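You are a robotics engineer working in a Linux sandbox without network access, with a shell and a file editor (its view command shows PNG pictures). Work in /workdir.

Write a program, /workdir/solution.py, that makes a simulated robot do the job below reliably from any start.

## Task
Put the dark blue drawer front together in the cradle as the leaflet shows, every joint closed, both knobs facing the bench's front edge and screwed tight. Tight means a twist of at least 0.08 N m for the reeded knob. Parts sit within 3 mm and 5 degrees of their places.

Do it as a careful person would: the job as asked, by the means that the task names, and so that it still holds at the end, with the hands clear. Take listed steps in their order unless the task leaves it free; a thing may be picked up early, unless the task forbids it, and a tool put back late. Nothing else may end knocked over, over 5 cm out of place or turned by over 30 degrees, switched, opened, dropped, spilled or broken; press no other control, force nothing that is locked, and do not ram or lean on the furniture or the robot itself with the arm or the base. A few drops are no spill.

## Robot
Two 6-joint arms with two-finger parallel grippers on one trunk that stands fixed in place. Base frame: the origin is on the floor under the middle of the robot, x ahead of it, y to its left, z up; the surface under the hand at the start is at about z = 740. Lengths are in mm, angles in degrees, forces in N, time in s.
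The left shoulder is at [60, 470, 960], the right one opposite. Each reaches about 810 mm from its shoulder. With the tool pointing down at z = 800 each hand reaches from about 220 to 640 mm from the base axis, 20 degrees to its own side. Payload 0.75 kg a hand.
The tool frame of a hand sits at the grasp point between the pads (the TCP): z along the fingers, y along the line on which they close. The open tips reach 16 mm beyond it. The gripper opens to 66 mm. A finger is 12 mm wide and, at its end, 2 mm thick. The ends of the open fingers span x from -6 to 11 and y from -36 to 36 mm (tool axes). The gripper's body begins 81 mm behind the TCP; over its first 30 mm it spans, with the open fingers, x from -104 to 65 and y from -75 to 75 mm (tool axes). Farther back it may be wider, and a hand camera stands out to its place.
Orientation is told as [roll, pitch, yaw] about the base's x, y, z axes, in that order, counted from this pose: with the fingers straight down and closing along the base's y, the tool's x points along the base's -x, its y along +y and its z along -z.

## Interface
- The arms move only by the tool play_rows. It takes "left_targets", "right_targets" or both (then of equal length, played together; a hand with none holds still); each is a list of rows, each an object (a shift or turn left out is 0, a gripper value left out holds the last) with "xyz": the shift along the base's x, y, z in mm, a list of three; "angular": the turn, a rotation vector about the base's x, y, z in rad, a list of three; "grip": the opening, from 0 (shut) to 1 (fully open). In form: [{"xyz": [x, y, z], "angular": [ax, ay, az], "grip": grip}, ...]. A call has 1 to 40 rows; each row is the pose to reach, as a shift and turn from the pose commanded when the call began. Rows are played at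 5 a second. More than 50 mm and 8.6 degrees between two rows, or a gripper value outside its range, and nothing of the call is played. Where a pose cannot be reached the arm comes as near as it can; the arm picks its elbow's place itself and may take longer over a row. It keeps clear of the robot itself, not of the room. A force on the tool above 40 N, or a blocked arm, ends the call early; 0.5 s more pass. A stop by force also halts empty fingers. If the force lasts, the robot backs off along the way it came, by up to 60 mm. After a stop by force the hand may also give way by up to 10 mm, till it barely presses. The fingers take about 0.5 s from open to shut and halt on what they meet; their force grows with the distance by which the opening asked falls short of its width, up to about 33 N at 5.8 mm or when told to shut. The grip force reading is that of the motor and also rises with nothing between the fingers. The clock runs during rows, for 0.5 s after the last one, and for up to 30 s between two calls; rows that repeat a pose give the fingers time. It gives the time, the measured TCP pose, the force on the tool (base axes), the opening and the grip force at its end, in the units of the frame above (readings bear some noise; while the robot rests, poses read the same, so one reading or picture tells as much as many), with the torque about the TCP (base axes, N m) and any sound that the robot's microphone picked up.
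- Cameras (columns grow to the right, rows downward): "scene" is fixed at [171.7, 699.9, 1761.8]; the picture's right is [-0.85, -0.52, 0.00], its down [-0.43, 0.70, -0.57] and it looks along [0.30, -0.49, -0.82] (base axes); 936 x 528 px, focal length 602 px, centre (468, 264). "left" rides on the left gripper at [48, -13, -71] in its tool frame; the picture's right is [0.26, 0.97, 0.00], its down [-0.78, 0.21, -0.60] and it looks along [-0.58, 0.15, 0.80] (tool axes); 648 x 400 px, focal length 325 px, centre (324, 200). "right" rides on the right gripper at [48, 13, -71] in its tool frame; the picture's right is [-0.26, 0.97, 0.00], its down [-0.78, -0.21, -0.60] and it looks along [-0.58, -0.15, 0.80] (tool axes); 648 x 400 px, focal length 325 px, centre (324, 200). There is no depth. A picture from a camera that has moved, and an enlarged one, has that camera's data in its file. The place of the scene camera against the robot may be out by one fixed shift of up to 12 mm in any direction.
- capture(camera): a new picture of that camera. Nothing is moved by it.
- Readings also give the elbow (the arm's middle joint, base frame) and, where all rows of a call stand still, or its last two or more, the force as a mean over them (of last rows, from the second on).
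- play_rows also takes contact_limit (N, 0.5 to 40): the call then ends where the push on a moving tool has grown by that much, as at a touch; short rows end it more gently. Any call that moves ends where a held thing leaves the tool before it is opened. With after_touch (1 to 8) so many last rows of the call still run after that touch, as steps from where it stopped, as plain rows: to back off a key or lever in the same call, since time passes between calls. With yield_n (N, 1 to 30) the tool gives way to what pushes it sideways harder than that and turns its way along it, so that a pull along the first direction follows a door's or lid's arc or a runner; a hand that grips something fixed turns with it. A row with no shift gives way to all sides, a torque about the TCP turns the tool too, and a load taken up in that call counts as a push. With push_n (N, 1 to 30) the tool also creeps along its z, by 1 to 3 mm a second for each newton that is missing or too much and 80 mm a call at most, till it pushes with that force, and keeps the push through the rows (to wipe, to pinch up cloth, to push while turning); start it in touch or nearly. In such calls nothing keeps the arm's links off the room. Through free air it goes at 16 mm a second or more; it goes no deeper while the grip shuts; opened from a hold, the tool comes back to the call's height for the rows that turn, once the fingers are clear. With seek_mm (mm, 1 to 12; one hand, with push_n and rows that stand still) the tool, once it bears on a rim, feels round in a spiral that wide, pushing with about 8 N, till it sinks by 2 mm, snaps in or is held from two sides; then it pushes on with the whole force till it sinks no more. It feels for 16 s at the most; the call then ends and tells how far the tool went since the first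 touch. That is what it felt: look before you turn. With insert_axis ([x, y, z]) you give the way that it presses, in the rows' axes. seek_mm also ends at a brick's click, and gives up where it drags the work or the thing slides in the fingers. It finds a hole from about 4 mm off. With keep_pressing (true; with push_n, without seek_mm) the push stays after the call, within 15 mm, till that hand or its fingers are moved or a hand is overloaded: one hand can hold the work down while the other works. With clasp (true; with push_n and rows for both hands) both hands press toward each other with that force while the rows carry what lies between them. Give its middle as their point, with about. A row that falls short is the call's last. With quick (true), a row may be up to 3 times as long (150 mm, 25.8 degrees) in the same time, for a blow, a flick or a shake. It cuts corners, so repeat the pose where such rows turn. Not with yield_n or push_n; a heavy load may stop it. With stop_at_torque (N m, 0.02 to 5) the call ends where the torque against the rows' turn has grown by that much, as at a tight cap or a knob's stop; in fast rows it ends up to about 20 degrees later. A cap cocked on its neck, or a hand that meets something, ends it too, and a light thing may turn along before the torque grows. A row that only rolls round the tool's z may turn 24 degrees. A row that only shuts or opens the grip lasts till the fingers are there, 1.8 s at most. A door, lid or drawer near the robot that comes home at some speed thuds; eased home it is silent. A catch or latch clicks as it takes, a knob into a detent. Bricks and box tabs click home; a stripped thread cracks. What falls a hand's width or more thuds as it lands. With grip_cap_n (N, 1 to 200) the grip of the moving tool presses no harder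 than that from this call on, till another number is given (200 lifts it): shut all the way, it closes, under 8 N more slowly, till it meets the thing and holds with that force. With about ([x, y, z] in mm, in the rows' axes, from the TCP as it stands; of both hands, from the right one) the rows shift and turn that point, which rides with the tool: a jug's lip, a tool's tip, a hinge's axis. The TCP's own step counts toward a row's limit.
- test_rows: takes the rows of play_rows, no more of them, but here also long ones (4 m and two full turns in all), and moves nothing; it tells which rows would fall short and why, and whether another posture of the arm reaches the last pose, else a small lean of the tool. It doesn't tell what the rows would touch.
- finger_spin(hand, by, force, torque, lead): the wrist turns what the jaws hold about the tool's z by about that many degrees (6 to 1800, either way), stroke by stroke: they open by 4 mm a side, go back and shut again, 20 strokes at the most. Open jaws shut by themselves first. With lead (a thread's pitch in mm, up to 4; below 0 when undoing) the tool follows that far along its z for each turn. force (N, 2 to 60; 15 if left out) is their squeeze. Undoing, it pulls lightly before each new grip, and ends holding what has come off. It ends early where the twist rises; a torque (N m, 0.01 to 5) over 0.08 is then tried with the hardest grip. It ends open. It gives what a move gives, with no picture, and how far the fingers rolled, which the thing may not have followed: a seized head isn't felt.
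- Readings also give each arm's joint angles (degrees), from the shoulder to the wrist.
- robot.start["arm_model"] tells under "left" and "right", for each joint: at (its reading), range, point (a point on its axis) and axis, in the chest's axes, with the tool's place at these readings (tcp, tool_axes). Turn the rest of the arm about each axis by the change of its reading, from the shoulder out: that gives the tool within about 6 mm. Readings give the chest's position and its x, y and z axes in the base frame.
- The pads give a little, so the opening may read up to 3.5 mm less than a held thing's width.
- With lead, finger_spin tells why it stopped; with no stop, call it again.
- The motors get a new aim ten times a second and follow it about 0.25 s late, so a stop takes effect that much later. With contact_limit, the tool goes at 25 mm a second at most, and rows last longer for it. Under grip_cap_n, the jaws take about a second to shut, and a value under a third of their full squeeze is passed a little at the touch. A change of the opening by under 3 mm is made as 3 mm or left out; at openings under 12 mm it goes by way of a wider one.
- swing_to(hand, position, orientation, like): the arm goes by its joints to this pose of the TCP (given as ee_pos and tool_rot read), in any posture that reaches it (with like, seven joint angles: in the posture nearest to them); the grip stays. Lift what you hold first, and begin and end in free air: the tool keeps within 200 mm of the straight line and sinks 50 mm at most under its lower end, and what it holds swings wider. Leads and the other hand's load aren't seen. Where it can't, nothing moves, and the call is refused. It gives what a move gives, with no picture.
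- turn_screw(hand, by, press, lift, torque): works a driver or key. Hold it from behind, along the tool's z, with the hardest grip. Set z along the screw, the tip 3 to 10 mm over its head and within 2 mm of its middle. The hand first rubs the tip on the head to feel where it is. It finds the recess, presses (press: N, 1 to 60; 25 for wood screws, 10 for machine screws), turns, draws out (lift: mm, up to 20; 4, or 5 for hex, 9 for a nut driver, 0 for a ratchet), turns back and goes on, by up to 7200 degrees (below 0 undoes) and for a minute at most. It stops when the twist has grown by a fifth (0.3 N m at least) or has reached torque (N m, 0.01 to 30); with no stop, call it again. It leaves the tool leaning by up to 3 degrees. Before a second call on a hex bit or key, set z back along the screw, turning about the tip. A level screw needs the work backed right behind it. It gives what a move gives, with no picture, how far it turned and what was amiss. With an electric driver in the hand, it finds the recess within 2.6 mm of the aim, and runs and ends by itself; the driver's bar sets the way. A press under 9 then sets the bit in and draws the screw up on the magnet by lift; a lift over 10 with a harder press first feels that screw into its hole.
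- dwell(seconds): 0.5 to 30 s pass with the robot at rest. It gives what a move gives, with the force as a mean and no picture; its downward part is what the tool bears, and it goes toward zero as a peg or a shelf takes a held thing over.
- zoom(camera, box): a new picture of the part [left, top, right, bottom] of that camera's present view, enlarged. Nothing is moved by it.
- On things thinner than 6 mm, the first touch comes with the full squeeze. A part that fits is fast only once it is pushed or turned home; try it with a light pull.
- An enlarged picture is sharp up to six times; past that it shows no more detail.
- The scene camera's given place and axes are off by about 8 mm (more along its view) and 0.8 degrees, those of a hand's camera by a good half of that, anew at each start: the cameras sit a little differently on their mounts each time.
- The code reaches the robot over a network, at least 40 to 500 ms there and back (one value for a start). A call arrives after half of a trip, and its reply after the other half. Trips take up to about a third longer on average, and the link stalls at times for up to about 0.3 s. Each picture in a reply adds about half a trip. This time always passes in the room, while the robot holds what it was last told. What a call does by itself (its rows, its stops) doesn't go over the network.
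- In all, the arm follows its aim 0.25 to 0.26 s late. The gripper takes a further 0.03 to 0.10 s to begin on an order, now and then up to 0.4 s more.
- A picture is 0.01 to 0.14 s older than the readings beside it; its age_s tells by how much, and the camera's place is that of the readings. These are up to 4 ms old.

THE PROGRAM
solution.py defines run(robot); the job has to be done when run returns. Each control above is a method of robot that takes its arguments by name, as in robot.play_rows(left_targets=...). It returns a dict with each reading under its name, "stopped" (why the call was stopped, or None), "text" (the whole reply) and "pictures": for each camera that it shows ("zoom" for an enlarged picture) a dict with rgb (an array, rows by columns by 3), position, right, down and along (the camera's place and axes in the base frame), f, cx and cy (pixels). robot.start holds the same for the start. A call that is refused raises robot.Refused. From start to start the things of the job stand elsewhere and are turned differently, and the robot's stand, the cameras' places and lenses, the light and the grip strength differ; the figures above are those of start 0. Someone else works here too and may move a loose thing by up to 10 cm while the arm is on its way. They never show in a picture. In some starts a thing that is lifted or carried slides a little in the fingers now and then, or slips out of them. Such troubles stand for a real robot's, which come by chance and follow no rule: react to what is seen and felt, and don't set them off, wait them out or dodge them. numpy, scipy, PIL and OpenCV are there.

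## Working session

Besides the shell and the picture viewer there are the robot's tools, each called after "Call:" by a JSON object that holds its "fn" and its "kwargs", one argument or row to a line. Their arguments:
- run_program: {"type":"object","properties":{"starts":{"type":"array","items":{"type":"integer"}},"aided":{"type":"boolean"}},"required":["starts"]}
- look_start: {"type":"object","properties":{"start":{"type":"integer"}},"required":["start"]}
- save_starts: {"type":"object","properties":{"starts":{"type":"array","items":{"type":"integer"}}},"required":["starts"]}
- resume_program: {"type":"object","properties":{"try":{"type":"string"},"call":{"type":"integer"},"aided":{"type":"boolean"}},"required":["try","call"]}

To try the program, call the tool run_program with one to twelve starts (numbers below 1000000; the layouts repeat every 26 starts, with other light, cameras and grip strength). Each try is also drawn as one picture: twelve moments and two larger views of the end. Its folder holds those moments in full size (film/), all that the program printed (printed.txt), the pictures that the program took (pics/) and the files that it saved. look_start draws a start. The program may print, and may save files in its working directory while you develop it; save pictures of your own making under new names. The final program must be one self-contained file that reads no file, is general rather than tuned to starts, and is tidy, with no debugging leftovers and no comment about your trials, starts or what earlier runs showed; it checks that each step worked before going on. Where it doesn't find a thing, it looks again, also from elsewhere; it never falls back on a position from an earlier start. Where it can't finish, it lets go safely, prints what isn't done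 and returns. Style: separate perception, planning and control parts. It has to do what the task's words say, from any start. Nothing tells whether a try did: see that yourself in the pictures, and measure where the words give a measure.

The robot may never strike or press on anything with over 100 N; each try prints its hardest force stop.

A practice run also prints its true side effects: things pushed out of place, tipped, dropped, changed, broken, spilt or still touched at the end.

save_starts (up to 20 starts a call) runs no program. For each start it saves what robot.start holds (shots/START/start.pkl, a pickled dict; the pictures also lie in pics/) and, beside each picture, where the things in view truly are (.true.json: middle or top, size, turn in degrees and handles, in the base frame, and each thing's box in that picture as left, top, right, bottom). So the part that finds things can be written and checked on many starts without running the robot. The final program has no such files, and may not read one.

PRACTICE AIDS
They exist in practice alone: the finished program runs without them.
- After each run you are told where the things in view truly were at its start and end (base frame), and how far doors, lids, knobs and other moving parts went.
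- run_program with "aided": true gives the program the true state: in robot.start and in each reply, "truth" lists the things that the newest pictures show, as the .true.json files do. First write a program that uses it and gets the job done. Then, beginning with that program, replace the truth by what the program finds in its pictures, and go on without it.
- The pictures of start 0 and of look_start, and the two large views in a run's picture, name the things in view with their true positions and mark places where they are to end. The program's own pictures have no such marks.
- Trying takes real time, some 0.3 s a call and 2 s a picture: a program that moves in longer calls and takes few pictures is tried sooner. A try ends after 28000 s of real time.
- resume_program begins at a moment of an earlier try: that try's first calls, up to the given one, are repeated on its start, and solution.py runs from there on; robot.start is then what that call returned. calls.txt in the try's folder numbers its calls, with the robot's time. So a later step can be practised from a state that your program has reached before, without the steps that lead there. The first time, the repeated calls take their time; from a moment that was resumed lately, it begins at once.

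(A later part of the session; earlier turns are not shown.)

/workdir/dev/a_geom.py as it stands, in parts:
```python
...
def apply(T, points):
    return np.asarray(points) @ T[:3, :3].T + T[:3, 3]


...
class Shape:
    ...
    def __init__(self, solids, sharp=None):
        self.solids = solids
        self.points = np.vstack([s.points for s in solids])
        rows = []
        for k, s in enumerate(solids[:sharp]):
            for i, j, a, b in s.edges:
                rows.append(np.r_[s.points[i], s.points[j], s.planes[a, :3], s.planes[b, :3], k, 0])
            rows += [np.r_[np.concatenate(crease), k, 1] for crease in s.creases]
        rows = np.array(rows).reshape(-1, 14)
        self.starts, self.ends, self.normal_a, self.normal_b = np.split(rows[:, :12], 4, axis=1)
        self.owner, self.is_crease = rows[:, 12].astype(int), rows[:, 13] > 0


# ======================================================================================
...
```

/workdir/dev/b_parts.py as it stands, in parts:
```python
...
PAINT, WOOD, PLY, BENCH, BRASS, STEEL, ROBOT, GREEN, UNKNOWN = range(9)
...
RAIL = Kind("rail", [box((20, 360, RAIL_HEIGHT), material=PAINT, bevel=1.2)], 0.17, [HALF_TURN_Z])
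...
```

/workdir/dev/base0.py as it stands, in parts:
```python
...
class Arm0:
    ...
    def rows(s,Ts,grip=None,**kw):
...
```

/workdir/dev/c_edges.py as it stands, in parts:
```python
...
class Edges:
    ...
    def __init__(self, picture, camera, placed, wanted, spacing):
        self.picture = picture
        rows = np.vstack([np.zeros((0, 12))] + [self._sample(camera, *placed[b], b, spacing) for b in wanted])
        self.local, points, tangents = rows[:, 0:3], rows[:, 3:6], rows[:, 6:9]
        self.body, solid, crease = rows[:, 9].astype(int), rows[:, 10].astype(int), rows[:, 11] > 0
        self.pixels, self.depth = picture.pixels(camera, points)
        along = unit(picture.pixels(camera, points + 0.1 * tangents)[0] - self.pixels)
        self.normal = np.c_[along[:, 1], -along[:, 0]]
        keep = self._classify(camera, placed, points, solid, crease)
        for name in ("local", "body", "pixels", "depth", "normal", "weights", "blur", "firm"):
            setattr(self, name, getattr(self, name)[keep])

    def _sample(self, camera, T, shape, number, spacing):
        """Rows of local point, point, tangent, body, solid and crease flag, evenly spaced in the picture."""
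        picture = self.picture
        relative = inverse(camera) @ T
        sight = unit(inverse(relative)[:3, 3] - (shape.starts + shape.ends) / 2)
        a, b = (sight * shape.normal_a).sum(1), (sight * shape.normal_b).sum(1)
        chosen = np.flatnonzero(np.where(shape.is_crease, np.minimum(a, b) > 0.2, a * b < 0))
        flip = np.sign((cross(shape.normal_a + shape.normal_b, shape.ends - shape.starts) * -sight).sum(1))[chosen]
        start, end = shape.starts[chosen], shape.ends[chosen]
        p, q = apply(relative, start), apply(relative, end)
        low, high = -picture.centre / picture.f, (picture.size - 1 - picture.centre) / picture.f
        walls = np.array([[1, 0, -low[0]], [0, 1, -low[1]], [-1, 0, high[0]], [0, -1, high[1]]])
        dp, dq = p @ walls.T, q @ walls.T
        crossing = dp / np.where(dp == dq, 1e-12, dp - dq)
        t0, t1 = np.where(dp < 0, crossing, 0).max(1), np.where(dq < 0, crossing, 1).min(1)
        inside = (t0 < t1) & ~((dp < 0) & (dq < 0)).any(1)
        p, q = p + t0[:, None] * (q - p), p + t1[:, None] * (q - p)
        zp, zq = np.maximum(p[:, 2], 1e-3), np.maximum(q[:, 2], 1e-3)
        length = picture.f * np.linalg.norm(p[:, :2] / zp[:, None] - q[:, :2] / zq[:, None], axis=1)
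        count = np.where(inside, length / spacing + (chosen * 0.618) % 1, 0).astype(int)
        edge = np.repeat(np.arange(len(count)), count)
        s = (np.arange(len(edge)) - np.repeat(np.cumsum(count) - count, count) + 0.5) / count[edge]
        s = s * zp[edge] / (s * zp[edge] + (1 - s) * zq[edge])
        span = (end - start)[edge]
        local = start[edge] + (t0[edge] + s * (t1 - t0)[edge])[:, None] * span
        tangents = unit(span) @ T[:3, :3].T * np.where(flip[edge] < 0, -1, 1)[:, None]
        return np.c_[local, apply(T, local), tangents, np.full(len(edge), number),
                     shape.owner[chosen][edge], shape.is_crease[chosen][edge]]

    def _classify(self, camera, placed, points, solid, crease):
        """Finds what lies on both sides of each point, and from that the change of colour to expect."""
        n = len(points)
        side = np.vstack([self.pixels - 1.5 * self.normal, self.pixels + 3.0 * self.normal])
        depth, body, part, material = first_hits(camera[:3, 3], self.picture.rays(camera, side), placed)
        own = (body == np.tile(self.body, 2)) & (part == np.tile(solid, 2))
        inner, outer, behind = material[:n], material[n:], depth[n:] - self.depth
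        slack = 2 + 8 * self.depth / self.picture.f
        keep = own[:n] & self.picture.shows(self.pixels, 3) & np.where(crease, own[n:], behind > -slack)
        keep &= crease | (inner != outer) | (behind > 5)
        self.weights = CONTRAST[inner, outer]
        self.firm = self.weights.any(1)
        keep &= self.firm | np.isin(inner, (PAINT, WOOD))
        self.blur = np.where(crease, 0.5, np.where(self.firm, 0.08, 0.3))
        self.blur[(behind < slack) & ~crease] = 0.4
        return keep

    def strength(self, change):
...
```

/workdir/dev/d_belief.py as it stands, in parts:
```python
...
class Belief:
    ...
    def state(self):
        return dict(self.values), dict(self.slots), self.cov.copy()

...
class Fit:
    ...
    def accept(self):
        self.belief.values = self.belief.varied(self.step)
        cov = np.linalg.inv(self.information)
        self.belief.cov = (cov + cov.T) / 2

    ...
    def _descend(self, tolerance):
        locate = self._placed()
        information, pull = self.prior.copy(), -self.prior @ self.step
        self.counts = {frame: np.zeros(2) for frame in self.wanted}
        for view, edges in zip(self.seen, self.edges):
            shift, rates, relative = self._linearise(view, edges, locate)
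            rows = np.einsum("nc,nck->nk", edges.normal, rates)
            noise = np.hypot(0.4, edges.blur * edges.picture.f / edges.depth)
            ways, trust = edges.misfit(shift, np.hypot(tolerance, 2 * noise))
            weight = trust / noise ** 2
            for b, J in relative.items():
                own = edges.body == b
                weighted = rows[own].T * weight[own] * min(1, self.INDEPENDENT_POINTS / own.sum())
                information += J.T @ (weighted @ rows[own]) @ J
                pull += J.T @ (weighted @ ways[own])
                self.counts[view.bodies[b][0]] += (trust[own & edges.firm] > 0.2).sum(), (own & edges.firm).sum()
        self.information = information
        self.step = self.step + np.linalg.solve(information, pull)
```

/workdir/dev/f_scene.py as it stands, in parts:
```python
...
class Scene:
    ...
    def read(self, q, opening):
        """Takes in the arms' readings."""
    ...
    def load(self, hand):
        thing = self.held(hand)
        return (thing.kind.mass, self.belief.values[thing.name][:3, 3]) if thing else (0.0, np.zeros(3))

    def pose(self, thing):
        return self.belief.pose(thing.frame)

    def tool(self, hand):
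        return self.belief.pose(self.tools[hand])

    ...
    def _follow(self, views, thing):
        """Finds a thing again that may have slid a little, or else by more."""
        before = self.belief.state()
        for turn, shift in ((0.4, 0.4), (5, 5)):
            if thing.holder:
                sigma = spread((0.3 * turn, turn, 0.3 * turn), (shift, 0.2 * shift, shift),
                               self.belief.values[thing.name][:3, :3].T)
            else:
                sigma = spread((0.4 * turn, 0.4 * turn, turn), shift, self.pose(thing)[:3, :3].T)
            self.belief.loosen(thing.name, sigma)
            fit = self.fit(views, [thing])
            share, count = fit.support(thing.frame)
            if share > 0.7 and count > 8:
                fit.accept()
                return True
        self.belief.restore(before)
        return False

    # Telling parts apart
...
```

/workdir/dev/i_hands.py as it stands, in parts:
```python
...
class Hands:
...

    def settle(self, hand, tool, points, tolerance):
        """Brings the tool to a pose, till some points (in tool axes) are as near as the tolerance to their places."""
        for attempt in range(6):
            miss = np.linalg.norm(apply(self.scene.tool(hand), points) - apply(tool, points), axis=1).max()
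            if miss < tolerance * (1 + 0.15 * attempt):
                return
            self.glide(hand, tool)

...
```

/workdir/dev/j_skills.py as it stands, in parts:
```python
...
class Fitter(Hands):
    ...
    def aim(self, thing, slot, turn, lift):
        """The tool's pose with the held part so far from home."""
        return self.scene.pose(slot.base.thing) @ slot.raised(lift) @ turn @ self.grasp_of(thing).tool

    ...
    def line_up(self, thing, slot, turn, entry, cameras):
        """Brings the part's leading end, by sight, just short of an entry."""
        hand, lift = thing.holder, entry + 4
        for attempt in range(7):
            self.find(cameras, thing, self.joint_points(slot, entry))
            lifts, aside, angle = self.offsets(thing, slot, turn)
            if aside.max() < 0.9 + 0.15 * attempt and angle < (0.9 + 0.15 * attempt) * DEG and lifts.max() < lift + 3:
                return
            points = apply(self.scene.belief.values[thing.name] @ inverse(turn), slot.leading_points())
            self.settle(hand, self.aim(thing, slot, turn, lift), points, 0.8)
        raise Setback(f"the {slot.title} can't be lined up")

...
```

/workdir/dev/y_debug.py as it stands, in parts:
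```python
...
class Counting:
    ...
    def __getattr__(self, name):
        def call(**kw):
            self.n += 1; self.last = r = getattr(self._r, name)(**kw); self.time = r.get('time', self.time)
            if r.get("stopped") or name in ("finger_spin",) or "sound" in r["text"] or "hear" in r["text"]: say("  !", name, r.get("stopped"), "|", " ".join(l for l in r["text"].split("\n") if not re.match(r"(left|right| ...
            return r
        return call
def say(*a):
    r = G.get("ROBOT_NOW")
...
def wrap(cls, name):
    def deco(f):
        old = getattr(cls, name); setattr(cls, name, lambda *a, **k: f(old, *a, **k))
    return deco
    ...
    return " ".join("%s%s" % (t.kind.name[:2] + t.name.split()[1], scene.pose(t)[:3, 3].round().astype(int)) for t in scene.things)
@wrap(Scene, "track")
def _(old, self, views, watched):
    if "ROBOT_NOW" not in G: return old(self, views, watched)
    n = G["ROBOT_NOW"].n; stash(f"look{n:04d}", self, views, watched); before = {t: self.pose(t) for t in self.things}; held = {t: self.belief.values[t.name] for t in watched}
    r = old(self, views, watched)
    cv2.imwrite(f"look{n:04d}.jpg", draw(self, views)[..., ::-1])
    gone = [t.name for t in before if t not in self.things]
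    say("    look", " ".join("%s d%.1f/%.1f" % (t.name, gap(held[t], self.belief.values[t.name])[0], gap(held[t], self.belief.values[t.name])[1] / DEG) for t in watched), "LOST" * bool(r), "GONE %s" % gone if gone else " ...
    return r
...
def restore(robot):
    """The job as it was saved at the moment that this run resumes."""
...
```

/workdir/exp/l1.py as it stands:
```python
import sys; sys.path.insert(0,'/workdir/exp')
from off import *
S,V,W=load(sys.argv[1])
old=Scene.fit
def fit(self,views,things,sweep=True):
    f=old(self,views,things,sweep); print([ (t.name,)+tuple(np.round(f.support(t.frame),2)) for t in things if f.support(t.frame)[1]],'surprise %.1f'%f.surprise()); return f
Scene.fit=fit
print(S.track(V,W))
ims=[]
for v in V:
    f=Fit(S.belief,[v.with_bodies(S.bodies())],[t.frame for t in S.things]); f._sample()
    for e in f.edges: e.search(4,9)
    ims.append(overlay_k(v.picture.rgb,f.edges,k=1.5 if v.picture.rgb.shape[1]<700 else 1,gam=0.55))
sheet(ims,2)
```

View /tmp/a.png

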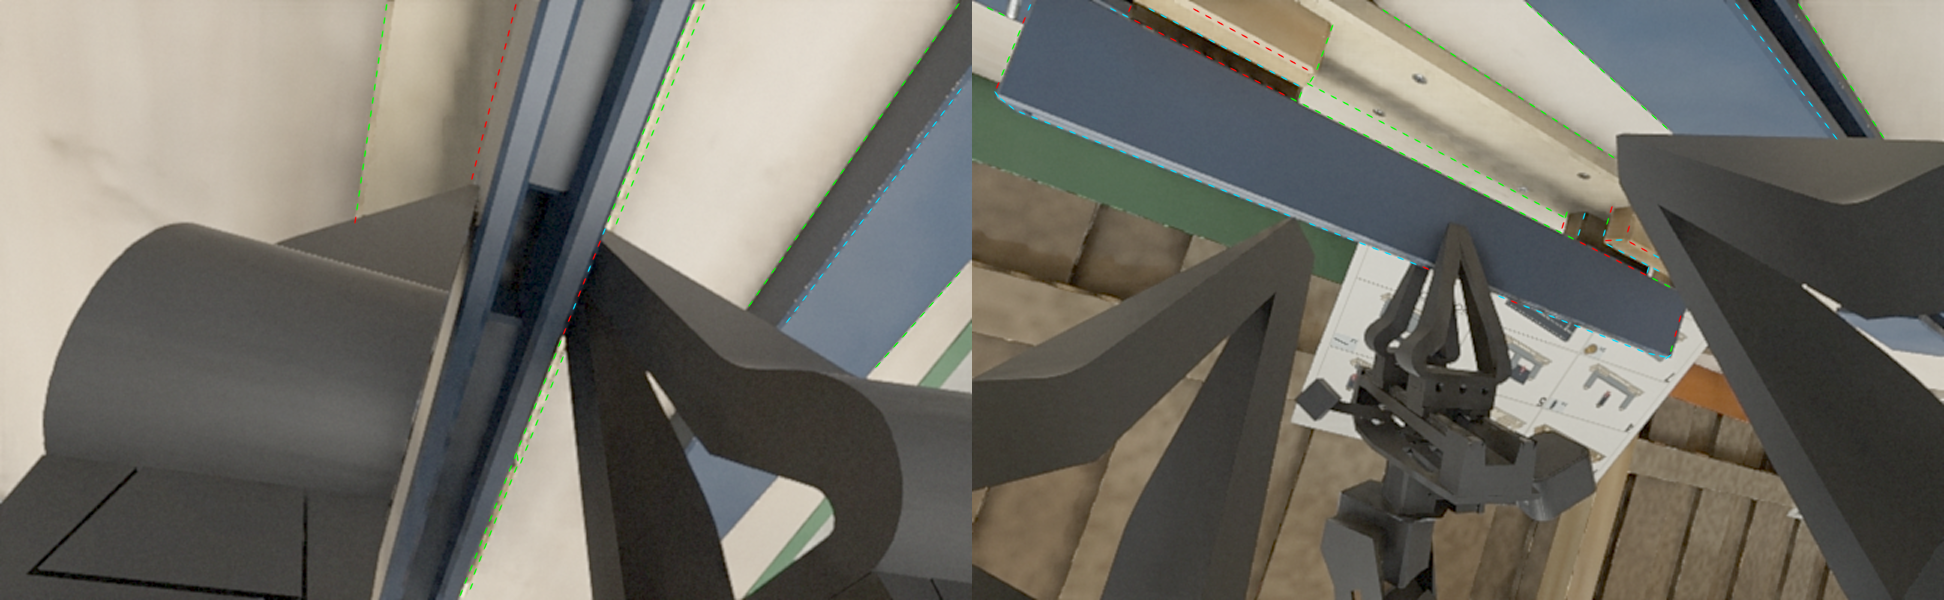

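```bash
cd /workdir; python3 - <<'E'
import re
def sub(f,a,b,n=1):
    s=open(f).read(); assert a in s,(f,a); open(f,'w').write(s.replace(a,b,n))
sub('dev/c_edges.py','''        chosen = np.flatnonzero(np.where(shape.is_crease, np.minimum(a, b) > 0.2, a * b < 0))
''','''        shown = np.where((a > b)[:, None], shape.normal_a, shape.normal_b)
        mirroring = (np.abs(shown).max(1) > 0.999) & (np.maximum(a, b) < 0.17) & (np.maximum(a, b) > 0.03) & shape.glossy
        chosen = np.flatnonzero(np.where(shape.is_crease, np.minimum(a, b) > 0.08, (a * b < 0) & ~mirroring))
''')
sub('dev/a_geom.py','''        self.owner, self.is_crease = rows[:, 12].astype(int), rows[:, 13] > 0
''','''        self.owner, self.is_crease = rows[:, 12].astype(int), rows[:, 13] > 0
        self.glossy = solids[0].material == PAINT
''')
sub('dev/c_edges.py','''        self.blur[(behind < slack) & ~crease] = 0.4
''','''        self.blur[(behind < slack) & ~crease] = 0.4
        self.sure = self.firm & ~((outer == WOOD) & (behind < 45))
''')
sub('dev/c_edges.py','"weights", "blur", "firm")','"weights", "blur", "firm", "sure")')
sub('dev/d_belief.py','(trust[own & edges.firm] > 0.2).sum(), (own & edges.firm).sum()','(trust[own & edges.sure] > 0.2).sum(), (own & edges.sure).sum()')
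sub('dev/f_scene.py','''        before = self.belief.state()
        for turn, shift in ((0.4, 0.4), (5, 5)):
''','''        best = (0.55, False, self.belief.state())
        before = best[2]
        for turn, shift, handicap in ((0.4, 0.4, 0), (5, 5, 0.12)):
            self.belief.restore(before)
''')
sub('dev/f_scene.py','''            if share > 0.7 and count > 8:
                fit.accept()
                return True
        self.belief.restore(before)
        return False
''','''            if share - handicap > best[0] and count > 8:
                fit.accept()
                best = (share - handicap, True, self.belief.state())
            if best[0] > 0.85:
                break
        self.belief.restore(best[2])
        return best[1]
''')
sub('dev/i_hands.py','''    def settle(self, hand, tool, points, tolerance):
        """Brings the tool to a pose, till some points (in tool axes) are as near as the tolerance to their places."""
        for attempt in range(6):
            miss = np.linalg.norm(apply(self.scene.tool(hand), points) - apply(tool, points), axis=1).max()
            if miss < tolerance * (1 + 0.15 * attempt):
''','''    def settle(self, hand, tool, points, tolerance, way=np.zeros(3)):
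        """Brings the tool to a pose, till some points (in tool axes) are within the tolerance; along `way`, thrice that."""
        for attempt in range(5):
            misses = apply(self.scene.tool(hand), points) - apply(tool, points)
            miss = np.linalg.norm(misses - np.outer(misses @ way, way) * 2 / 3, axis=1).max()
            if miss < tolerance * (1 + 0.2 * attempt):
''')
sub('dev/j_skills.py','self.settle(hand, self.aim(thing, slot, turn, lift), points, 0.8)','self.settle(hand, self.aim(thing, slot, turn, lift), points, 0.8, slot.way)')
sub('dev/y_debug.py','''"LOST" * bool(r), "GONE %s" % gone if gone else "")''','''"sup", SUP, "LOST" * bool(r), "GONE %s" % gone if gone else "", errs(self, watched))''')
sub('dev/y_debug.py','''    r = old(self, views, watched)
    cv2.imwrite''','''    SUP.clear(); r = old(self, views, watched)
    cv2.imwrite''')
sub('dev/y_debug.py','''@wrap(Scene, "track")''','''SUP = []
@wrap(Scene, "fit")
def _(old, self, views, things, *a):
    f = old(self, views, things, *a); c = sum(f.counts.values(), np.zeros(2)); SUP.append("%d/%d" % tuple(c)); return f
TRUTH = {}
def errs(scene, watched):
    tr = TRUTH.get("now")
    if not tr: return ""
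    def err(t):
        c = apply(scene.pose(t), (t.kind.probes.min(0) + t.kind.probes.max(0)) / 2)
        m = min(tr, key=lambda x: np.linalg.norm(np.array(x["centre"]) - c)); return c - m["centre"]
    ref = [t for t in scene.things if t.placed and t.kind is RAIL][:1] or [scene.cradle]
    return "ERR " + " ".join(str(err(t)) for t in watched + ref)
@wrap(Scene, "track")''')
sub('dev/y_debug.py','''self.time = r.get('time', self.time)
''','''self.time = r.get('time', self.time)
            if "truth" in r:
                tt = r["truth"]; TRUTH["raw"] = tt
                if name in ("capture", "zoom"): TRUTH["now"] = (TRUTH.get("now", []) if TRUTH.get("n") == self.n - 1 else []) + [x for x in tt if "centre" in x]; TRUTH["n"] = self.n
''')
E
rm dev/base0.py; ./b.sh dev/[a-z]_*.py; python3 exp/l1.py runs/010_start3/look0048.pkl; python3 -c "
import json,glob
f=sorted(glob.glob('shots/3/pics/*.true.json'))[0]; d=json.load(open(f)); print(d.keys()); 
for t in d['things'][:20]: print(t)" | cut -c1-260
```

```text
[('panel 17', np.float64(1.0), np.float64(2.0)), ('cradle 34', np.float64(0.96), np.float64(109.0)), ('rail 38', np.float64(1.0), np.float64(64.0))] surprise 3.4
[('rail 45', np.float64(0.96), np.float64(69.0))] surprise 1.1
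[]
dict_keys(['time_s', 'things'])
{'name': 'frame rail', 'centre': [417.0, 59.0, 762.0], 'size': [360.0, 20.0, 45.0], 'yaw': -89.0, 'tilt': 0, 'foot_top_z': [740.0, 785.0], 'box': [0, 0, 278, 78]}
{'name': 'frame rail', 'centre': [340.0, 62.0, 750.0], 'size': [360.0, 20.0, 45.0], 'yaw': -96.0, 'tilt': 90, 'foot_top_z': [740.0, 760.0], 'box': [219, 0, 289, 26]}
{'name': 'frame stile', 'centre': [311.0, 400.0, 750.0], 'size': [45.0, 20.0, 140.0], 'yaw': -5.0, 'tilt': 90, 'foot_top_z': [740.0, 760.0], 'box': [407, 0, 540, 43]}
{'name': 'frame muntin', 'centre': [395.0, 405.0, 750.0], 'size': [45.0, 20.0, 140.0], 'yaw': -2.0, 'tilt': 90, 'foot_top_z': [740.0, 760.0], 'box': [367, 49, 494, 121]}
{'name': 'frame stile', 'centre': [507.0, 419.0, 750.0], 'size': [45.0, 20.0, 140.0], 'yaw': -24.0, 'tilt': 90, 'foot_top_z': [740.0, 760.0], 'box': [355, 133, 439, 209]}
{'name': 'infill panel', 'centre': [365.0, -213.0, 764.0], 'size': [130.0, 118.0, 20.0], 'yaw': -90.0, 'tilt': 0, 'foot_top_z': [754.0, 774.0]}
{'name': 'infill panel', 'centre': [581.0, -137.0, 758.0], 'size': [130.0, 118.0, 20.0], 'yaw': -123.0, 'tilt': 7, 'foot_top_z': [740.0, 776.0], 'box': [0, 118, 7, 125]}
{'name': 'reeded knob', 'centre': [509.0, 564.0, 754.0], 'size': [30.0, 30.0, 29.0], 'yaw': -40.0, 'tilt': 0, 'foot_top_z': [740.0, 769.0]}
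{'name': 'reeded knob', 'centre': [431.0, -416.0, 754.0], 'size': [30.0, 30.0, 29.0], 'yaw': 140.0, 'tilt': 0, 'foot_top_z': [740.0, 769.0]}
{'name': 'leaflet', 'centre': [732.0, 324.0, 873.0], 'size': [420.0, 193.0, 265.0], 'yaw': -80.0, 'tilt': 0, 'foot_top_z': [740.0, 1005.0], 'box': [114, 222, 450, 400]}
```

Call:
{"fn": "run_program", "kwargs": {
  "starts": [3,5,7,8],
  "aided": true
}}

```text
start 3: the program ran to its end; ended at 98 s after 58 calls; force stops 0; side effects: none; picture: runs/011_start3/film.png
truly, at the start (base frame, mm): frame rail middle [417.0, 59.0, 762.0], turned -89.0 degrees; frame rail middle [340.0, 62.0, 750.0], turned -96.0 degrees; frame stile middle [311.0, 400.0, 750.0], turned -5.0 degrees; frame muntin middle [395.0, 405.0, 750.0], turned -2.0 degrees; frame stile middle [507.0, 419.0, 750.0], turned -24.0 degrees; infill panel middle [365.0, -213.0, 764.0], turned -90.0 degrees; infill panel middle [581.0, -137.0, 758.0], turned -123.0 degrees; reeded knob middle [509.0, 564.0, 754.0], turned -40.0 degrees; reeded knob middle [431.0, -416.0, 754.0], turned 140.0 degrees; leaflet middle [732.0, 324.0, 873.0], turned -80.0 degrees
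truly, at the end (base frame, mm): frame rail middle [471.0, 91.0, 774.0], turned -90.0 degrees; frame rail middle [340.0, 62.0, 750.0], turned -96.0 degrees; frame stile middle [311.0, 400.0, 750.0], turned -5.0 degrees; frame muntin middle [395.0, 405.0, 750.0], turned -2.0 degrees; frame stile middle [507.0, 419.0, 750.0], turned -24.0 degrees; infill panel middle [365.0, -213.0, 764.0], turned -90.0 degrees; infill panel middle [581.0, -137.0, 758.0], turned -123.0 degrees; reeded knob middle [509.0, 564.0, 754.0], turned -40.0 degrees; reeded knob middle [431.0, -416.0, 754.0], turned 140.0 degrees; leaflet middle [732.0, 324.0, 873.0], turned -80.0 degrees
<run_path>.Setback: the bottom rail isn't home

start 5: the program ran to its end; ended at 279 s after 162 calls; force stops 0; side effects: front muntin is still touched; front muntin does not stay where it was left; picture: runs/011_start5/film.png
truly, at the start (base frame, mm): frame rail middle [387.0, 127.0, 762.0], turned -90.0 degrees; frame rail middle [327.0, 61.0, 750.0], turned -90.0 degrees; frame stile middle [330.0, 422.0, 750.0], turned 10.0 degrees; frame muntin middle [447.0, 431.0, 750.0], turned 1.0 degrees; frame stile middle [562.0, 423.0, 750.0], turned -2.0 degrees; infill panel middle [565.0, 64.0, 757.0], turned 128.0 degrees; infill panel middle [542.0, -154.0, 763.0], turned -147.0 degrees; reeded knob middle [372.0, 553.0, 754.0], turned 70.0 degrees; reeded knob middle [579.0, -326.0, 754.0], turned 107.0 degrees; leaflet middle [779.0, 445.0, 873.0], turned -77.0 degrees
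truly, at the end (base frame, mm): frame rail middle [472.0, 91.0, 774.0], turned -90.0 degrees; frame rail middle [327.0, 61.0, 750.0], turned -90.0 degrees; frame stile middle [472.0, 248.0, 847.0], turned -90.0 degrees; frame muntin middle [469.0, 91.0, 905.0], turned -90.0 degrees; frame stile middle [471.0, -67.0, 847.0], turned 90.0 degrees; infill panel middle [473.0, 646.0, 750.0], turned 110.0 degrees; infill panel middle [542.0, -154.0, 763.0], turned -147.0 degrees; reeded knob middle [372.0, 553.0, 754.0], turned 70.0 degrees; reeded knob middle [579.0, -326.0, 754.0], turned 107.0 degrees
<run_path>.Lost: a upright isn't where it should be

start 7: the program ran to its end; ended at 90 s after 47 calls; force stops 0; side effects: none; picture: runs/011_start7/film.png
truly, at the start (base frame, mm): frame rail middle [435.0, 2.0, 762.0], turned -91.0 degrees; frame rail middle [366.0, 43.0, 750.0], turned -91.0 degrees; frame stile middle [388.0, 325.0, 750.0], turned -6.0 degrees; frame muntin middle [461.0, 335.0, 750.0], turned -4.0 degrees; frame stile middle [552.0, 333.0, 750.0], turned 13.0 degrees; infill panel middle [415.0, -263.0, 764.0], turned -90.0 degrees; infill panel middle [577.0, -331.0, 759.0], turned -177.0 degrees; reeded knob middle [393.0, 538.0, 754.0], turned 125.0 degrees; reeded knob middle [420.0, -408.0, 754.0], turned 89.0 degrees
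truly, at the end (base frame, mm): frame rail middle [522.0, 41.0, 774.0], turned -90.0 degrees; frame rail middle [366.0, 43.0, 750.0], turned -91.0 degrees; frame stile middle [363.0, 398.0, 750.0], turned -8.0 degrees; frame muntin middle [461.0, 335.0, 750.0], turned -4.0 degrees; frame stile middle [552.0, 333.0, 750.0], turned 13.0 degrees; infill panel middle [415.0, -263.0, 764.0], turned -90.0 degrees; infill panel middle [577.0, -331.0, 759.0], turned -177.0 degrees; reeded knob middle [393.0, 538.0, 754.0], turned 125.0 degrees; reeded knob middle [420.0, -408.0, 754.0], turned 89.0 degrees; leaflet middle [786.0, 353.0, 873.0], turned -78.0 degrees
<run_path>.Lost: a upright isn't where it should be

start 8: the program ran to its end; ended at 58 s after 31 calls; force stops 0; side effects: front panel2 is still touched; picture: runs/011_start8/film.png
truly, at the start (base frame, mm): frame rail middle [388.0, -31.0, 762.0], turned -93.0 degrees; frame rail middle [325.0, -76.0, 750.0], turned -88.0 degrees; frame stile middle [330.0, 246.0, 750.0], turned -6.0 degrees; frame muntin middle [457.0, 278.0, 750.0], turned -8.0 degrees; frame stile middle [587.0, 265.0, 750.0], turned 14.0 degrees; infill panel middle [365.0, -363.0, 764.0], turned -90.0 degrees; infill panel middle [570.0, -53.0, 757.0], turned -121.0 degrees; reeded knob middle [318.0, 354.0, 754.0], turned -75.0 degrees; reeded knob middle [445.0, -565.0, 754.0], turned -58.0 degrees
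truly, at the end (base frame, mm): frame rail middle [388.0, -31.0, 762.0], turned -93.0 degrees; frame rail middle [325.0, -76.0, 750.0], turned -88.0 degrees; frame stile middle [330.0, 246.0, 750.0], turned -6.0 degrees; frame muntin middle [457.0, 278.0, 750.0], turned -8.0 degrees; frame stile middle [587.0, 265.0, 750.0], turned 14.0 degrees; infill panel middle [365.0, -363.0, 764.0], turned -90.0 degrees; infill panel middle [570.0, -54.0, 794.0], turned -121.0 degrees; reeded knob middle [318.0, 354.0, 754.0], turned -75.0 degrees; reeded knob middle [445.0, -565.0, 754.0], turned -58.0 degrees; leaflet middle [833.0, 234.0, 873.0], turned -89.0 degrees
<run_path>.Setback: there is no room to lay the panel down
```

```bash
cd /workdir; for s in 3 5; do echo == $s; grep -v '^ \|^$\|^<' runs/011_start$s/log.txt | cut -c1-190 | sed "s/'//g"; done
```

```text
== 3
[10 12] survey tied 7 of 7 pa14[ 363 -213  758] pa17[ 581 -138  749] mu24[312 401 750] cr34[472  90 740] ra42[340  62 751] mu50[396 406 750] mu57[508 419 750] kn61[510 565 740] kn65[ 428 -41
[12 24]     look  sup [215/228]   ERR [55.9 29.8 -5. ]
[14 27]     look  sup [133/141]   ERR [56.3 29.7 -5. ]
[16 35]     look  sup [139/151]   ERR [56.4 29.6 -5. ]
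[18 40]     look  sup [149/173]   ERR [56.5 29.2 -5. ]
[20 46]     look  sup [171/176]   ERR [56.3 29.2 -5. ]
[22 50]     look  sup [151/158]   ERR [56.3 29.1 -5. ]
[22 50] pa14[ 365 -215  757] pa17[ 582 -140  751] st24[313 399 750] cr34[473  88 740] ra42[341  61 749] mu50[397 404 750] st57[508 418 750] kn61[511 564 740] kn65[ 430 -417  740] ra67[417  5
[23 51] checkpoint
[23 51] PICK rail 67 left w20 at[ 0.  4. 12.] z[ 0.  -0.3 -1. ] x[ 0.  -1.   0.3] cost 0.3 q [ 45.  38.  80.  13.  51. 129.] bottom rail
[25 60]     look rail 67 d0.1/0.1 sup [150/152, 47/47]   ERR [ 0.4 -1.5  0.2] [56.5 29.  -5. ]
[27 62]     look rail 67 d0.5/0.1 sup [122/128, 47/47]   ERR [ 0.9 -1.6  0.3] [57.  28.9 -5. ]
[32 68]     look rail 67 d1.6/0.6 sup [76/85, 20/20]   ERR [ 0.3 -2.6 -1.4] [ 58.7  25.9 -44. ]
[32 68]   held w20 at[ 0.  4. 13.] z[-0.  -0.3 -1. ] x[ 0.  -1.   0.3] width 19.3
[32 68] INSERT bottom rail left cost 0.2 q [ 38.  42.  68.  14.  62. 122.]
[34 70]     look rail 67 d0.2/0.1 sup [63/64, 37/37]   ERR [ 0.7 -2.6 -1.8] [ -1.2  -2.1 -81. ]
[38 77]     look rail 67 d2.0/2.3 sup [146/150, 85/88]   ERR [ 3.2 -2.3  0.5] [  3.7  -1.6 -54. ]
[38 77]     lift 35.2..38.8 aside 1.3 [-0.4 -0.8 37. ] rot [-0.4 -2.4  0.1] F [-0.  1.  2.]
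[45 82]     look rail 67 d0.6/0.2 sup [142/145, 64/67]   ERR [ 4.4 -2.5  0.4] [  3.8  -2.7 -45. ]
[45 82]     lift 26.9..28.8 aside 0.7 [ 0.6  0.2 27.9] rot [ 0.3 -0.  -0. ] F [-2.  1. -7.]
[45 82]     lift 26.9..28.8 aside 0.7 [ 0.6  0.2 27.9] rot [ 0.3 -0.  -0. ] F [-2.  1. -7.]
[46 84]     lift 20.4..22.4 aside 0.8 [ 0.3  0.3 21.4] rot [-0.3 -0.4  0.1] F [ 4. -2.  4.]
[47 85]     lift 14.4..16.4 aside 2.2 [ 1.3  1.  15.4] rot [-0.3 -0.4  0.2] F [-10.   8.   2.]
[48 86]     lift 10.1..12.2 aside 1.8 [ 1.1  0.4 11.2] rot [-0.3 -0.4  0.2] F [-8.  9.  2.]
[49 88]     lift -0.2..2.6 aside 2.5 [0.7 1.2 1.2] rot [ 0.4 -0.8 -0.3] F [10. -8.  5.]
[50 89]     lift 0.9..1.2 aside 2.3 [0.9 1.1 1. ] rot [ 0.  -0.7 -0.2] F [11. -8. 10.]
[51 90]     lift -0.6..2.4 aside 2.7 [0.7 1.3 0.9] rot [ 0.4 -1.  -0.4] F [ 4. -7. 11.]
[52 91]     lift -2.6..4.3 aside 3.9 [0.5 1.5 0.9] rot [ 1.  -1.6 -0.7] F [ 18. -20.  13.]
[53 92]     lift -6.1..6.6 aside 6.2 [0.4 2.3 0.2] rot [ 1.9 -1.9 -1.4] F [  3. -10.  20.]
[58 98]     look rail 67 d1.3/2.3 sup [209/221, 98/99]   ERR [ 4.  -2.9  0.1] [ 4.  -2.9  0.1]
[58 98]     lift -1.1..0.2 aside 1.1 [-0.2  0.7 -0.5] rot [-0.1 -2.4 -0. ] F 
[58 98] on.py", line 2540, in run
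== 5
[10 11] survey tied 7 of 7 pa8[ 543 -158  755] mu14[332 421 751] ra22[389 125 762] cr35[474  87 740] kn39[ 581 -329  740] ra44[336  58 762] pa47[567  62 750] mu49[449 429 750] mu51[564 422 7
[12 24]     look  sup [141/301]   ERR [-90.5  23.5  -0. ]
[14 29]     look  sup [122/133]   ERR [-90.6  23.   -0. ]
[16 32]     look  sup [84/102]   ERR [-90.8  22.7  -0. ]
[16 32] pa8[ 542 -158  755] st14[332 420 751] ra22[388 124 762] cr35[474  87 740] kn39[ 580 -330  740] ra44[336  58 762] pa47[567  61 750] mu49[449 428 750] st51[563 421 750] kn55[373 551 74
[17 33] checkpoint
[17 33] PICK panel 47 left w5 at[-23.   2.  -1.] z[ 0.9 -0.4  0.2] x[ 0.5  0.8 -0.3] cost 7.1 q [39. 53. 54. -2. 49. 12.] None
[19 40]     look panel 47 d0.2/0.1 sup [25/31, 59/59]   ERR [ 2.2 -3.2 -0.9] [-90.7  22.6  -0. ]
[21 42]     look panel 47 d0.2/0.0 sup [9/11, 61/62]   ERR [ 2.1 -3.  -0.7] [-90.7  22.7  -0. ]
[26 48]     look panel 47 d0.5/0.4 sup [12/15, 58/58]   ERR [ 2.1 -2.9 -0.8] [ 87.3 -40.3  -5. ]
[26 48]   held w5 at[-23.   1.   0.] z[ 0.9 -0.4  0.2] x[ 0.5  0.8 -0.3] width 3.4
[26 48] LAY panel 47 [472.5 645.6 744. ] cost 0.2
[29 59]     look panel 47 d0.1/0.3 sup [57/59, 51/53]   ERR [ 1.4 -2.7  1.1] [ 87.7 -40.3  -5. ]
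[31 61]     look panel 47 d0.0/0.2 sup [36/38, 57/58]   ERR [ 1.6 -1.   1.8] [ 87.7 -40.4  -5. ]
[36 67]     look panel 47 d0.2/0.9 sup [35/36, 62/62]   ERR [ 1.4 -1.   1.4] [ 87.8 -40.8  -5. ]
[36 67] PICK rail 22 left w20 at[ 0.  4. 12.] z[ 0.  -0.3 -1. ] x[ 0.  -1.   0.3] cost 0.3 q [ 41.  29.  98.  16.  45. 120.] bottom rail
[38 75]     look rail 22 d0.9/0.8 sup [61/114, 92/92]   ERR [ 1.4 -3.8 -0.9] [ 87.9 -40.9  -5. ]
[40 77]     look rail 22 d1.0/0.5 sup [42/84, 93/93]   ERR [ 0.7 -3.9 -1.5] [ 88.1 -41.   -5. ]
[44 82]     look rail 22 d2.1/2.3 sup [69/77, 50/53]   ERR [ 0.4 -1.  -4.6] [ 89.3 -37.9 -50. ]
[44 82]   held w20 at[ 2.  3. 11.] z[ 0.  -0.2 -1. ] x[-0.  -1.   0.2] width 19.4
[44 82] INSERT bottom rail left cost 0.2 q [ 39.  42.  69.  11.  59. 124.]
[46 85]     look rail 22 d0.4/0.6 sup [34/65, 78/81]   ERR [ 1.1 -2.3 -3.4] [  0.3  -1.9 -84. ]
[50 93]     look rail 22 d3.5/1.1 sup [148/197, 91/105]  GONE [rail 44] ERR [ 2.3 -3.5 -0.8] [  2.8  -1.6 -53. ]
[50 93]     lift 33.9..35.6 aside 2.2 [-0.4 -1.9 34.7] rot [0.2 1.3 0.1] F [ 0. -0.  3.]
[55 96]     look rail 22 d2.8/4.1 sup [133/137, 80/105, 59/66]   ERR [ 4.1 -2.6  0.5] [  1.7  -2.6 -46. ]
[55 96]     lift 27.7..30.4 aside 4.1 [ 2.4 -0.  29. ] rot [ 0.2 -4.   0. ] F [ 3. -2. -6.]
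[59 99]     look rail 22 d0.2/0.5 sup [126/130, 50/59, 51/59]   ERR [ 4.5 -3.3  0.4] [  3.8  -3.6 -43. ]
[59 99]     lift 25.4..26.5 aside 1.2 [ 0.8  0.3 25.9] rot [ 0.1 -0.4 -0.1] F [-13.  11.  -0.]
[64 103]     look rail 22 d0.6/0.2 sup [124/132, 54/61]   ERR [ 3.9 -3.   0.1] [  3.8  -2.6 -43. ]
[64 103]     lift 24.6..26.6 aside 0.5 [ 0.2 -0.4 25.6] rot [ 0.3 -0.2 -0.1] F [-12.  10.   0.]
[64 103]     lift 24.6..26.6 aside 0.5 [ 0.2 -0.4 25.6] rot [ 0.3 -0.2 -0.1] F [-12.  10.   0.]
[65 104]     lift 16.5..16.9 aside 1.4 [ 0.9 -0.1 16.7] rot [-0.1  0.2  0.2] F [ 1. -0.  3.]
[66 106]     lift 8.2..9.1 aside 0.8 [ 0.2 -0.5  8.6] rot [-0.1 -0.2 -0.1] F [ 3. -2.  2.]
[67 107]     lift 0.3..0.9 aside 1.5 [0.2 1.  0.6] rot [ 0.1 -0.1 -0.2] F [ 4. -5. 10.]
[72 111]     look rail 22 d1.7/0.8 sup [126/143, 35/36]   ERR [ 3.2 -3.1 -0.3] [ 3.2 -3.1 -0.3]
[72 111]     lift -1.7..0.1 aside 1.8 [-0.5  1.6 -0.8] rot [-0.3  0.4  0.1] F 
[73 113] checkpoint
[73 113] PICK upright 14 left w45 at[-11.   0.  -1.] z[0.9 0.  0.5] x[ 0.5  0.  -0.9] cost 0.5 q [ -12.   10.  141.   45.   40. -129.] left stile
[75 124]     look upright 14 d0.4/0.0 sup [104/107, 51/51]   ERR [ 2.3 -3.   1.1] [ 3.3 -4.2 -0.1]
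[77 125]     look upright 14 d0.7/0.1 sup [61/63, 67/70]   ERR [ 1.7 -2.7  1.4] [ 3.3 -4.2 -0.1]
[85 134]     look upright 14 d0.5/0.1 sup [89/91, 61/69]   ERR [ 2.  -2.7  1.4] [ 3.4 -4.2 -0.1]
[85 134]   held w45 at[-10.   0.  -2.] z[0.9 0.  0.5] x[ 0.5 -0.  -0.9] width 44.5
[85 134] INSERT left stile left cost 0.1 q [  45.   15.  127. -110.   41.  -40.]
[87 143]     look upright 14 d0.3/0.2 sup [98/121, 54/58]   ERR [ 3.6 -4.2  0.4] [ 3.3 -3.6 -0.2]
[91 148]     look upright 14 d0.1/0.2 sup [131/171, 54/58]   ERR [ 3.4 -3.4 -0.3] [ 3.5 -2.9 -0.2]
[91 148]     lift 30.4..30.8 aside 2.5 [-0.8  1.  30.6] rot [ 0.6  0.8 -0.1] F [ 2. -1.  4.]
[95 150]     look upright 14 d0.1/0.0 sup [131/175, 52/56]   ERR [ 3.7 -3.3 -0.4] [ 3.5 -2.9 -0.2]
[95 150]     lift 24.4..24.5 aside 0.6 [ 0.7 -0.  24.4] rot [-0.1  0.2  0.1] F [-0.  0. -8.]
[95 150]     lift 24.4..24.5 aside 0.6 [ 0.7 -0.  24.4] rot [-0.1  0.2  0.1] F [-0.  0. -8.]
[96 152]     lift 16.1..16.2 aside 0.4 [ 0.1 -0.2 16.2] rot [-0.1  0.1 -0.3] F [ 1. -0.  4.]
[97 154]     lift 7.8..7.9 aside 0.7 [ 0.5 -0.5  7.9] rot [-0.1  0.1 -0.1] F [-5.  7.  4.]
[98 155]     lift 1.0..1.2 aside 0.8 [-0.3  0.2  1.1] rot [-0.3  0.4  0.1] F [ 3. -2. 12.]
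[99 156]     lift 0.9..1.2 aside 1.4 [-0.7  0.1  1.1] rot [-0.5  0.4  0.2] F [ 3. -2. 14.]
[100 157]     lift -1.5..-0.7 aside 4.8 [-2.6 -0.  -1.1] rot [-1.3  1.4  0.9] F [ 7. -3. 16.]
[105 162]     look upright 14 d4.2/2.4 sup [241/264, 35/35]   ERR [ 3.1 -3.5 -1.4] [ 3.3 -2.7 -0.1]
[105 162]     lift -0.7..-0.5 aside 0.6 [ 1.3 -0.4 -0.7] rot [ 0.2  0.7 -0.6] F 
[106 163] checkpoint
[106 163] PICK upright 51 left w45 at[-8.  0. -4.] z[1. 0. 0.] x[0. 0. 1.] cost 2.7 q [ 5. 41. 79.  0. 60. 92.] right stile
[109 178]     look upright 51 d0.5/0.3 sup [63/65, 64/64]   ERR [ 2.  -1.5  0.2] [ 3.3 -2.6 -0.1]
[111 179]     look upright 51 d0.3/0.2 sup [33/43, 78/78]   ERR [ 2.  -1.3 -0. ] [ 3.3 -2.6 -0.1]
[115 184]     look upright 51 d0.6/0.8 sup [51/53, 78/78]   ERR [ 1.9 -1.7 -0.3] [ 3.3 -2.5 -0.1]
[115 184]   held w45 at[-8. -0. -3.] z[ 1.  0. -0.] x[ 0. -0.  1.] width 44.2
[115 184] PASS upright 51 w20 at[ -0.  -5. -34.] z[0.  0.3 0.9] x[ 0.   0.9 -0.3] cost 0.4 [292.7  81.7 868.5]
[117 193]     look upright 51 d0.1/0.1 sup [25/27, 26/31, 26/31]   ERR [ 3.6 -3.6  0.6] [ 3.2 -2.6 -0.2]
[120 198]     look upright 51 d0.1/0.1 sup [123/131, 66/82, 67/82]   ERR [ 4.1 -2.3  0.5] [ 3.  -2.5 -0.1]
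[123 200]     look upright 51 d0.3/0.5 sup [113/119, 61/82, 59/82]   ERR [ 3.8 -2.5 -0.2] [ 3.  -2.5 -0. ]
[130 208]     look upright 51 d0.8/1.1 sup [142/146, 60/68]   ERR [ 3.8 -2.8 -0.9] [ 3.1 -2.6 -0. ]
[130 208]   held w20 at[ -0.  -6. -34.] z[-0.   0.3  0.9] x[ 0.   0.9 -0.3] width 19.0
[130 208] INSERT right stile right cost 0.3 q [ 39.  37.  61.  15.  69. 125.]
[132 214]     look upright 51 d0.5/0.6 sup [76/84, 26/50, 33/49]   ERR [ 2.4 -2.9 -1.4] [ 3.2 -2.6 -0. ]
[137 226]     look upright 51 d1.9/1.6 sup [211/245, 60/81, 73/81]   ERR [ 4.4 -3.  -0.5] [ 3.4 -2.6 -0.1]
[137 226]     lift 30.9..31.2 aside 2.9 [-0.  2. 31.] rot [ 0.1 -1.6 -0.1] F [-1.  0.  2.]
[140 228]     look upright 51 d0.1/0.1 sup [210/237, 73/86, 70/85]   ERR [ 4.3 -2.2 -0.8] [ 3.6 -2.6 -0. ]
[140 228]     lift 24.7..24.7 aside 0.8 [-0.5  0.9 24.7] rot [-0.1 -0.1 -0.1] F [-14.  -9.  -1.]
[140 228]     lift 24.7..24.7 aside 0.8 [-0.5  0.9 24.7] rot [-0.1 -0.1 -0.1] F [-14.  -9.  -1.]
[141 230]     lift 17.0..17.2 aside 1.2 [ 0.8  0.5 17.1] rot [ 0.3 -0.1  0.1] F [2. 2. 3.]
[142 231]     lift 9.1..9.2 aside 0.8 [0.3 0.3 9.1] rot [ 0.3 -0.1 -0.2] F [3. 1. 4.]
[143 232]     lift 0.1..0.3 aside 2.0 [ 0.9 -1.   0.2] rot [-0.3 -0.5  0.2] F [12. 12. 16.]
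[148 238]     look upright 51 d1.0/0.6 sup [206/227, 52/59]   ERR [ 6.  -2.7 -0.4] [ 3.8 -2.6 -0. ]
[148 238]     lift -0.0..0.1 aside 2.1 [ 1.8 -0.6  0. ] rot [-0.2 -0.  -0.2] F 
[149 239] checkpoint
[149 239] PICK upright 49 left w45 at[-8.  0. -6.] z[1.  0.  0.3] x[-0.3  0.   1. ] cost 0.2 q [ -4.  24. 112.  21.  47.  73.] muntin
[152 258]     look upright 49 d0.2/0.1 sup [33/36, 73/73]   ERR [ 2.5 -1.8  0.5] [ 3.9 -2.7 -0. ]
[154 260]     look upright 49 d0.4/0.1 sup [6/6, 85/85]   ERR [ 2.6 -2.   0.8] [ 3.9 -2.7 -0. ]
[159 266]     look upright 49 d0.6/0.3 sup [24/26, 83/83]   ERR [ 1.7 -1.1 -0.2] [ 4.  -2.7 -0. ]
[159 266]   held w45 at[-9. -0. -6.] z[1.  0.  0.3] x[-0.3 -0.   1. ] width 43.9
[159 266] INSERT muntin left cost 0.1 q [  61.   36.  100. -101.   60.  135.]
[162 278]     look upright 49 d0.0/0.0 sup [0/0, 1/2, 1/2] LOST  ERR [ 4.  -2.4  0.1] [ 4.  -2.7 -0. ]
[162 278] ~~~~^^
```

View /workdir/runs/011_start5/film.png

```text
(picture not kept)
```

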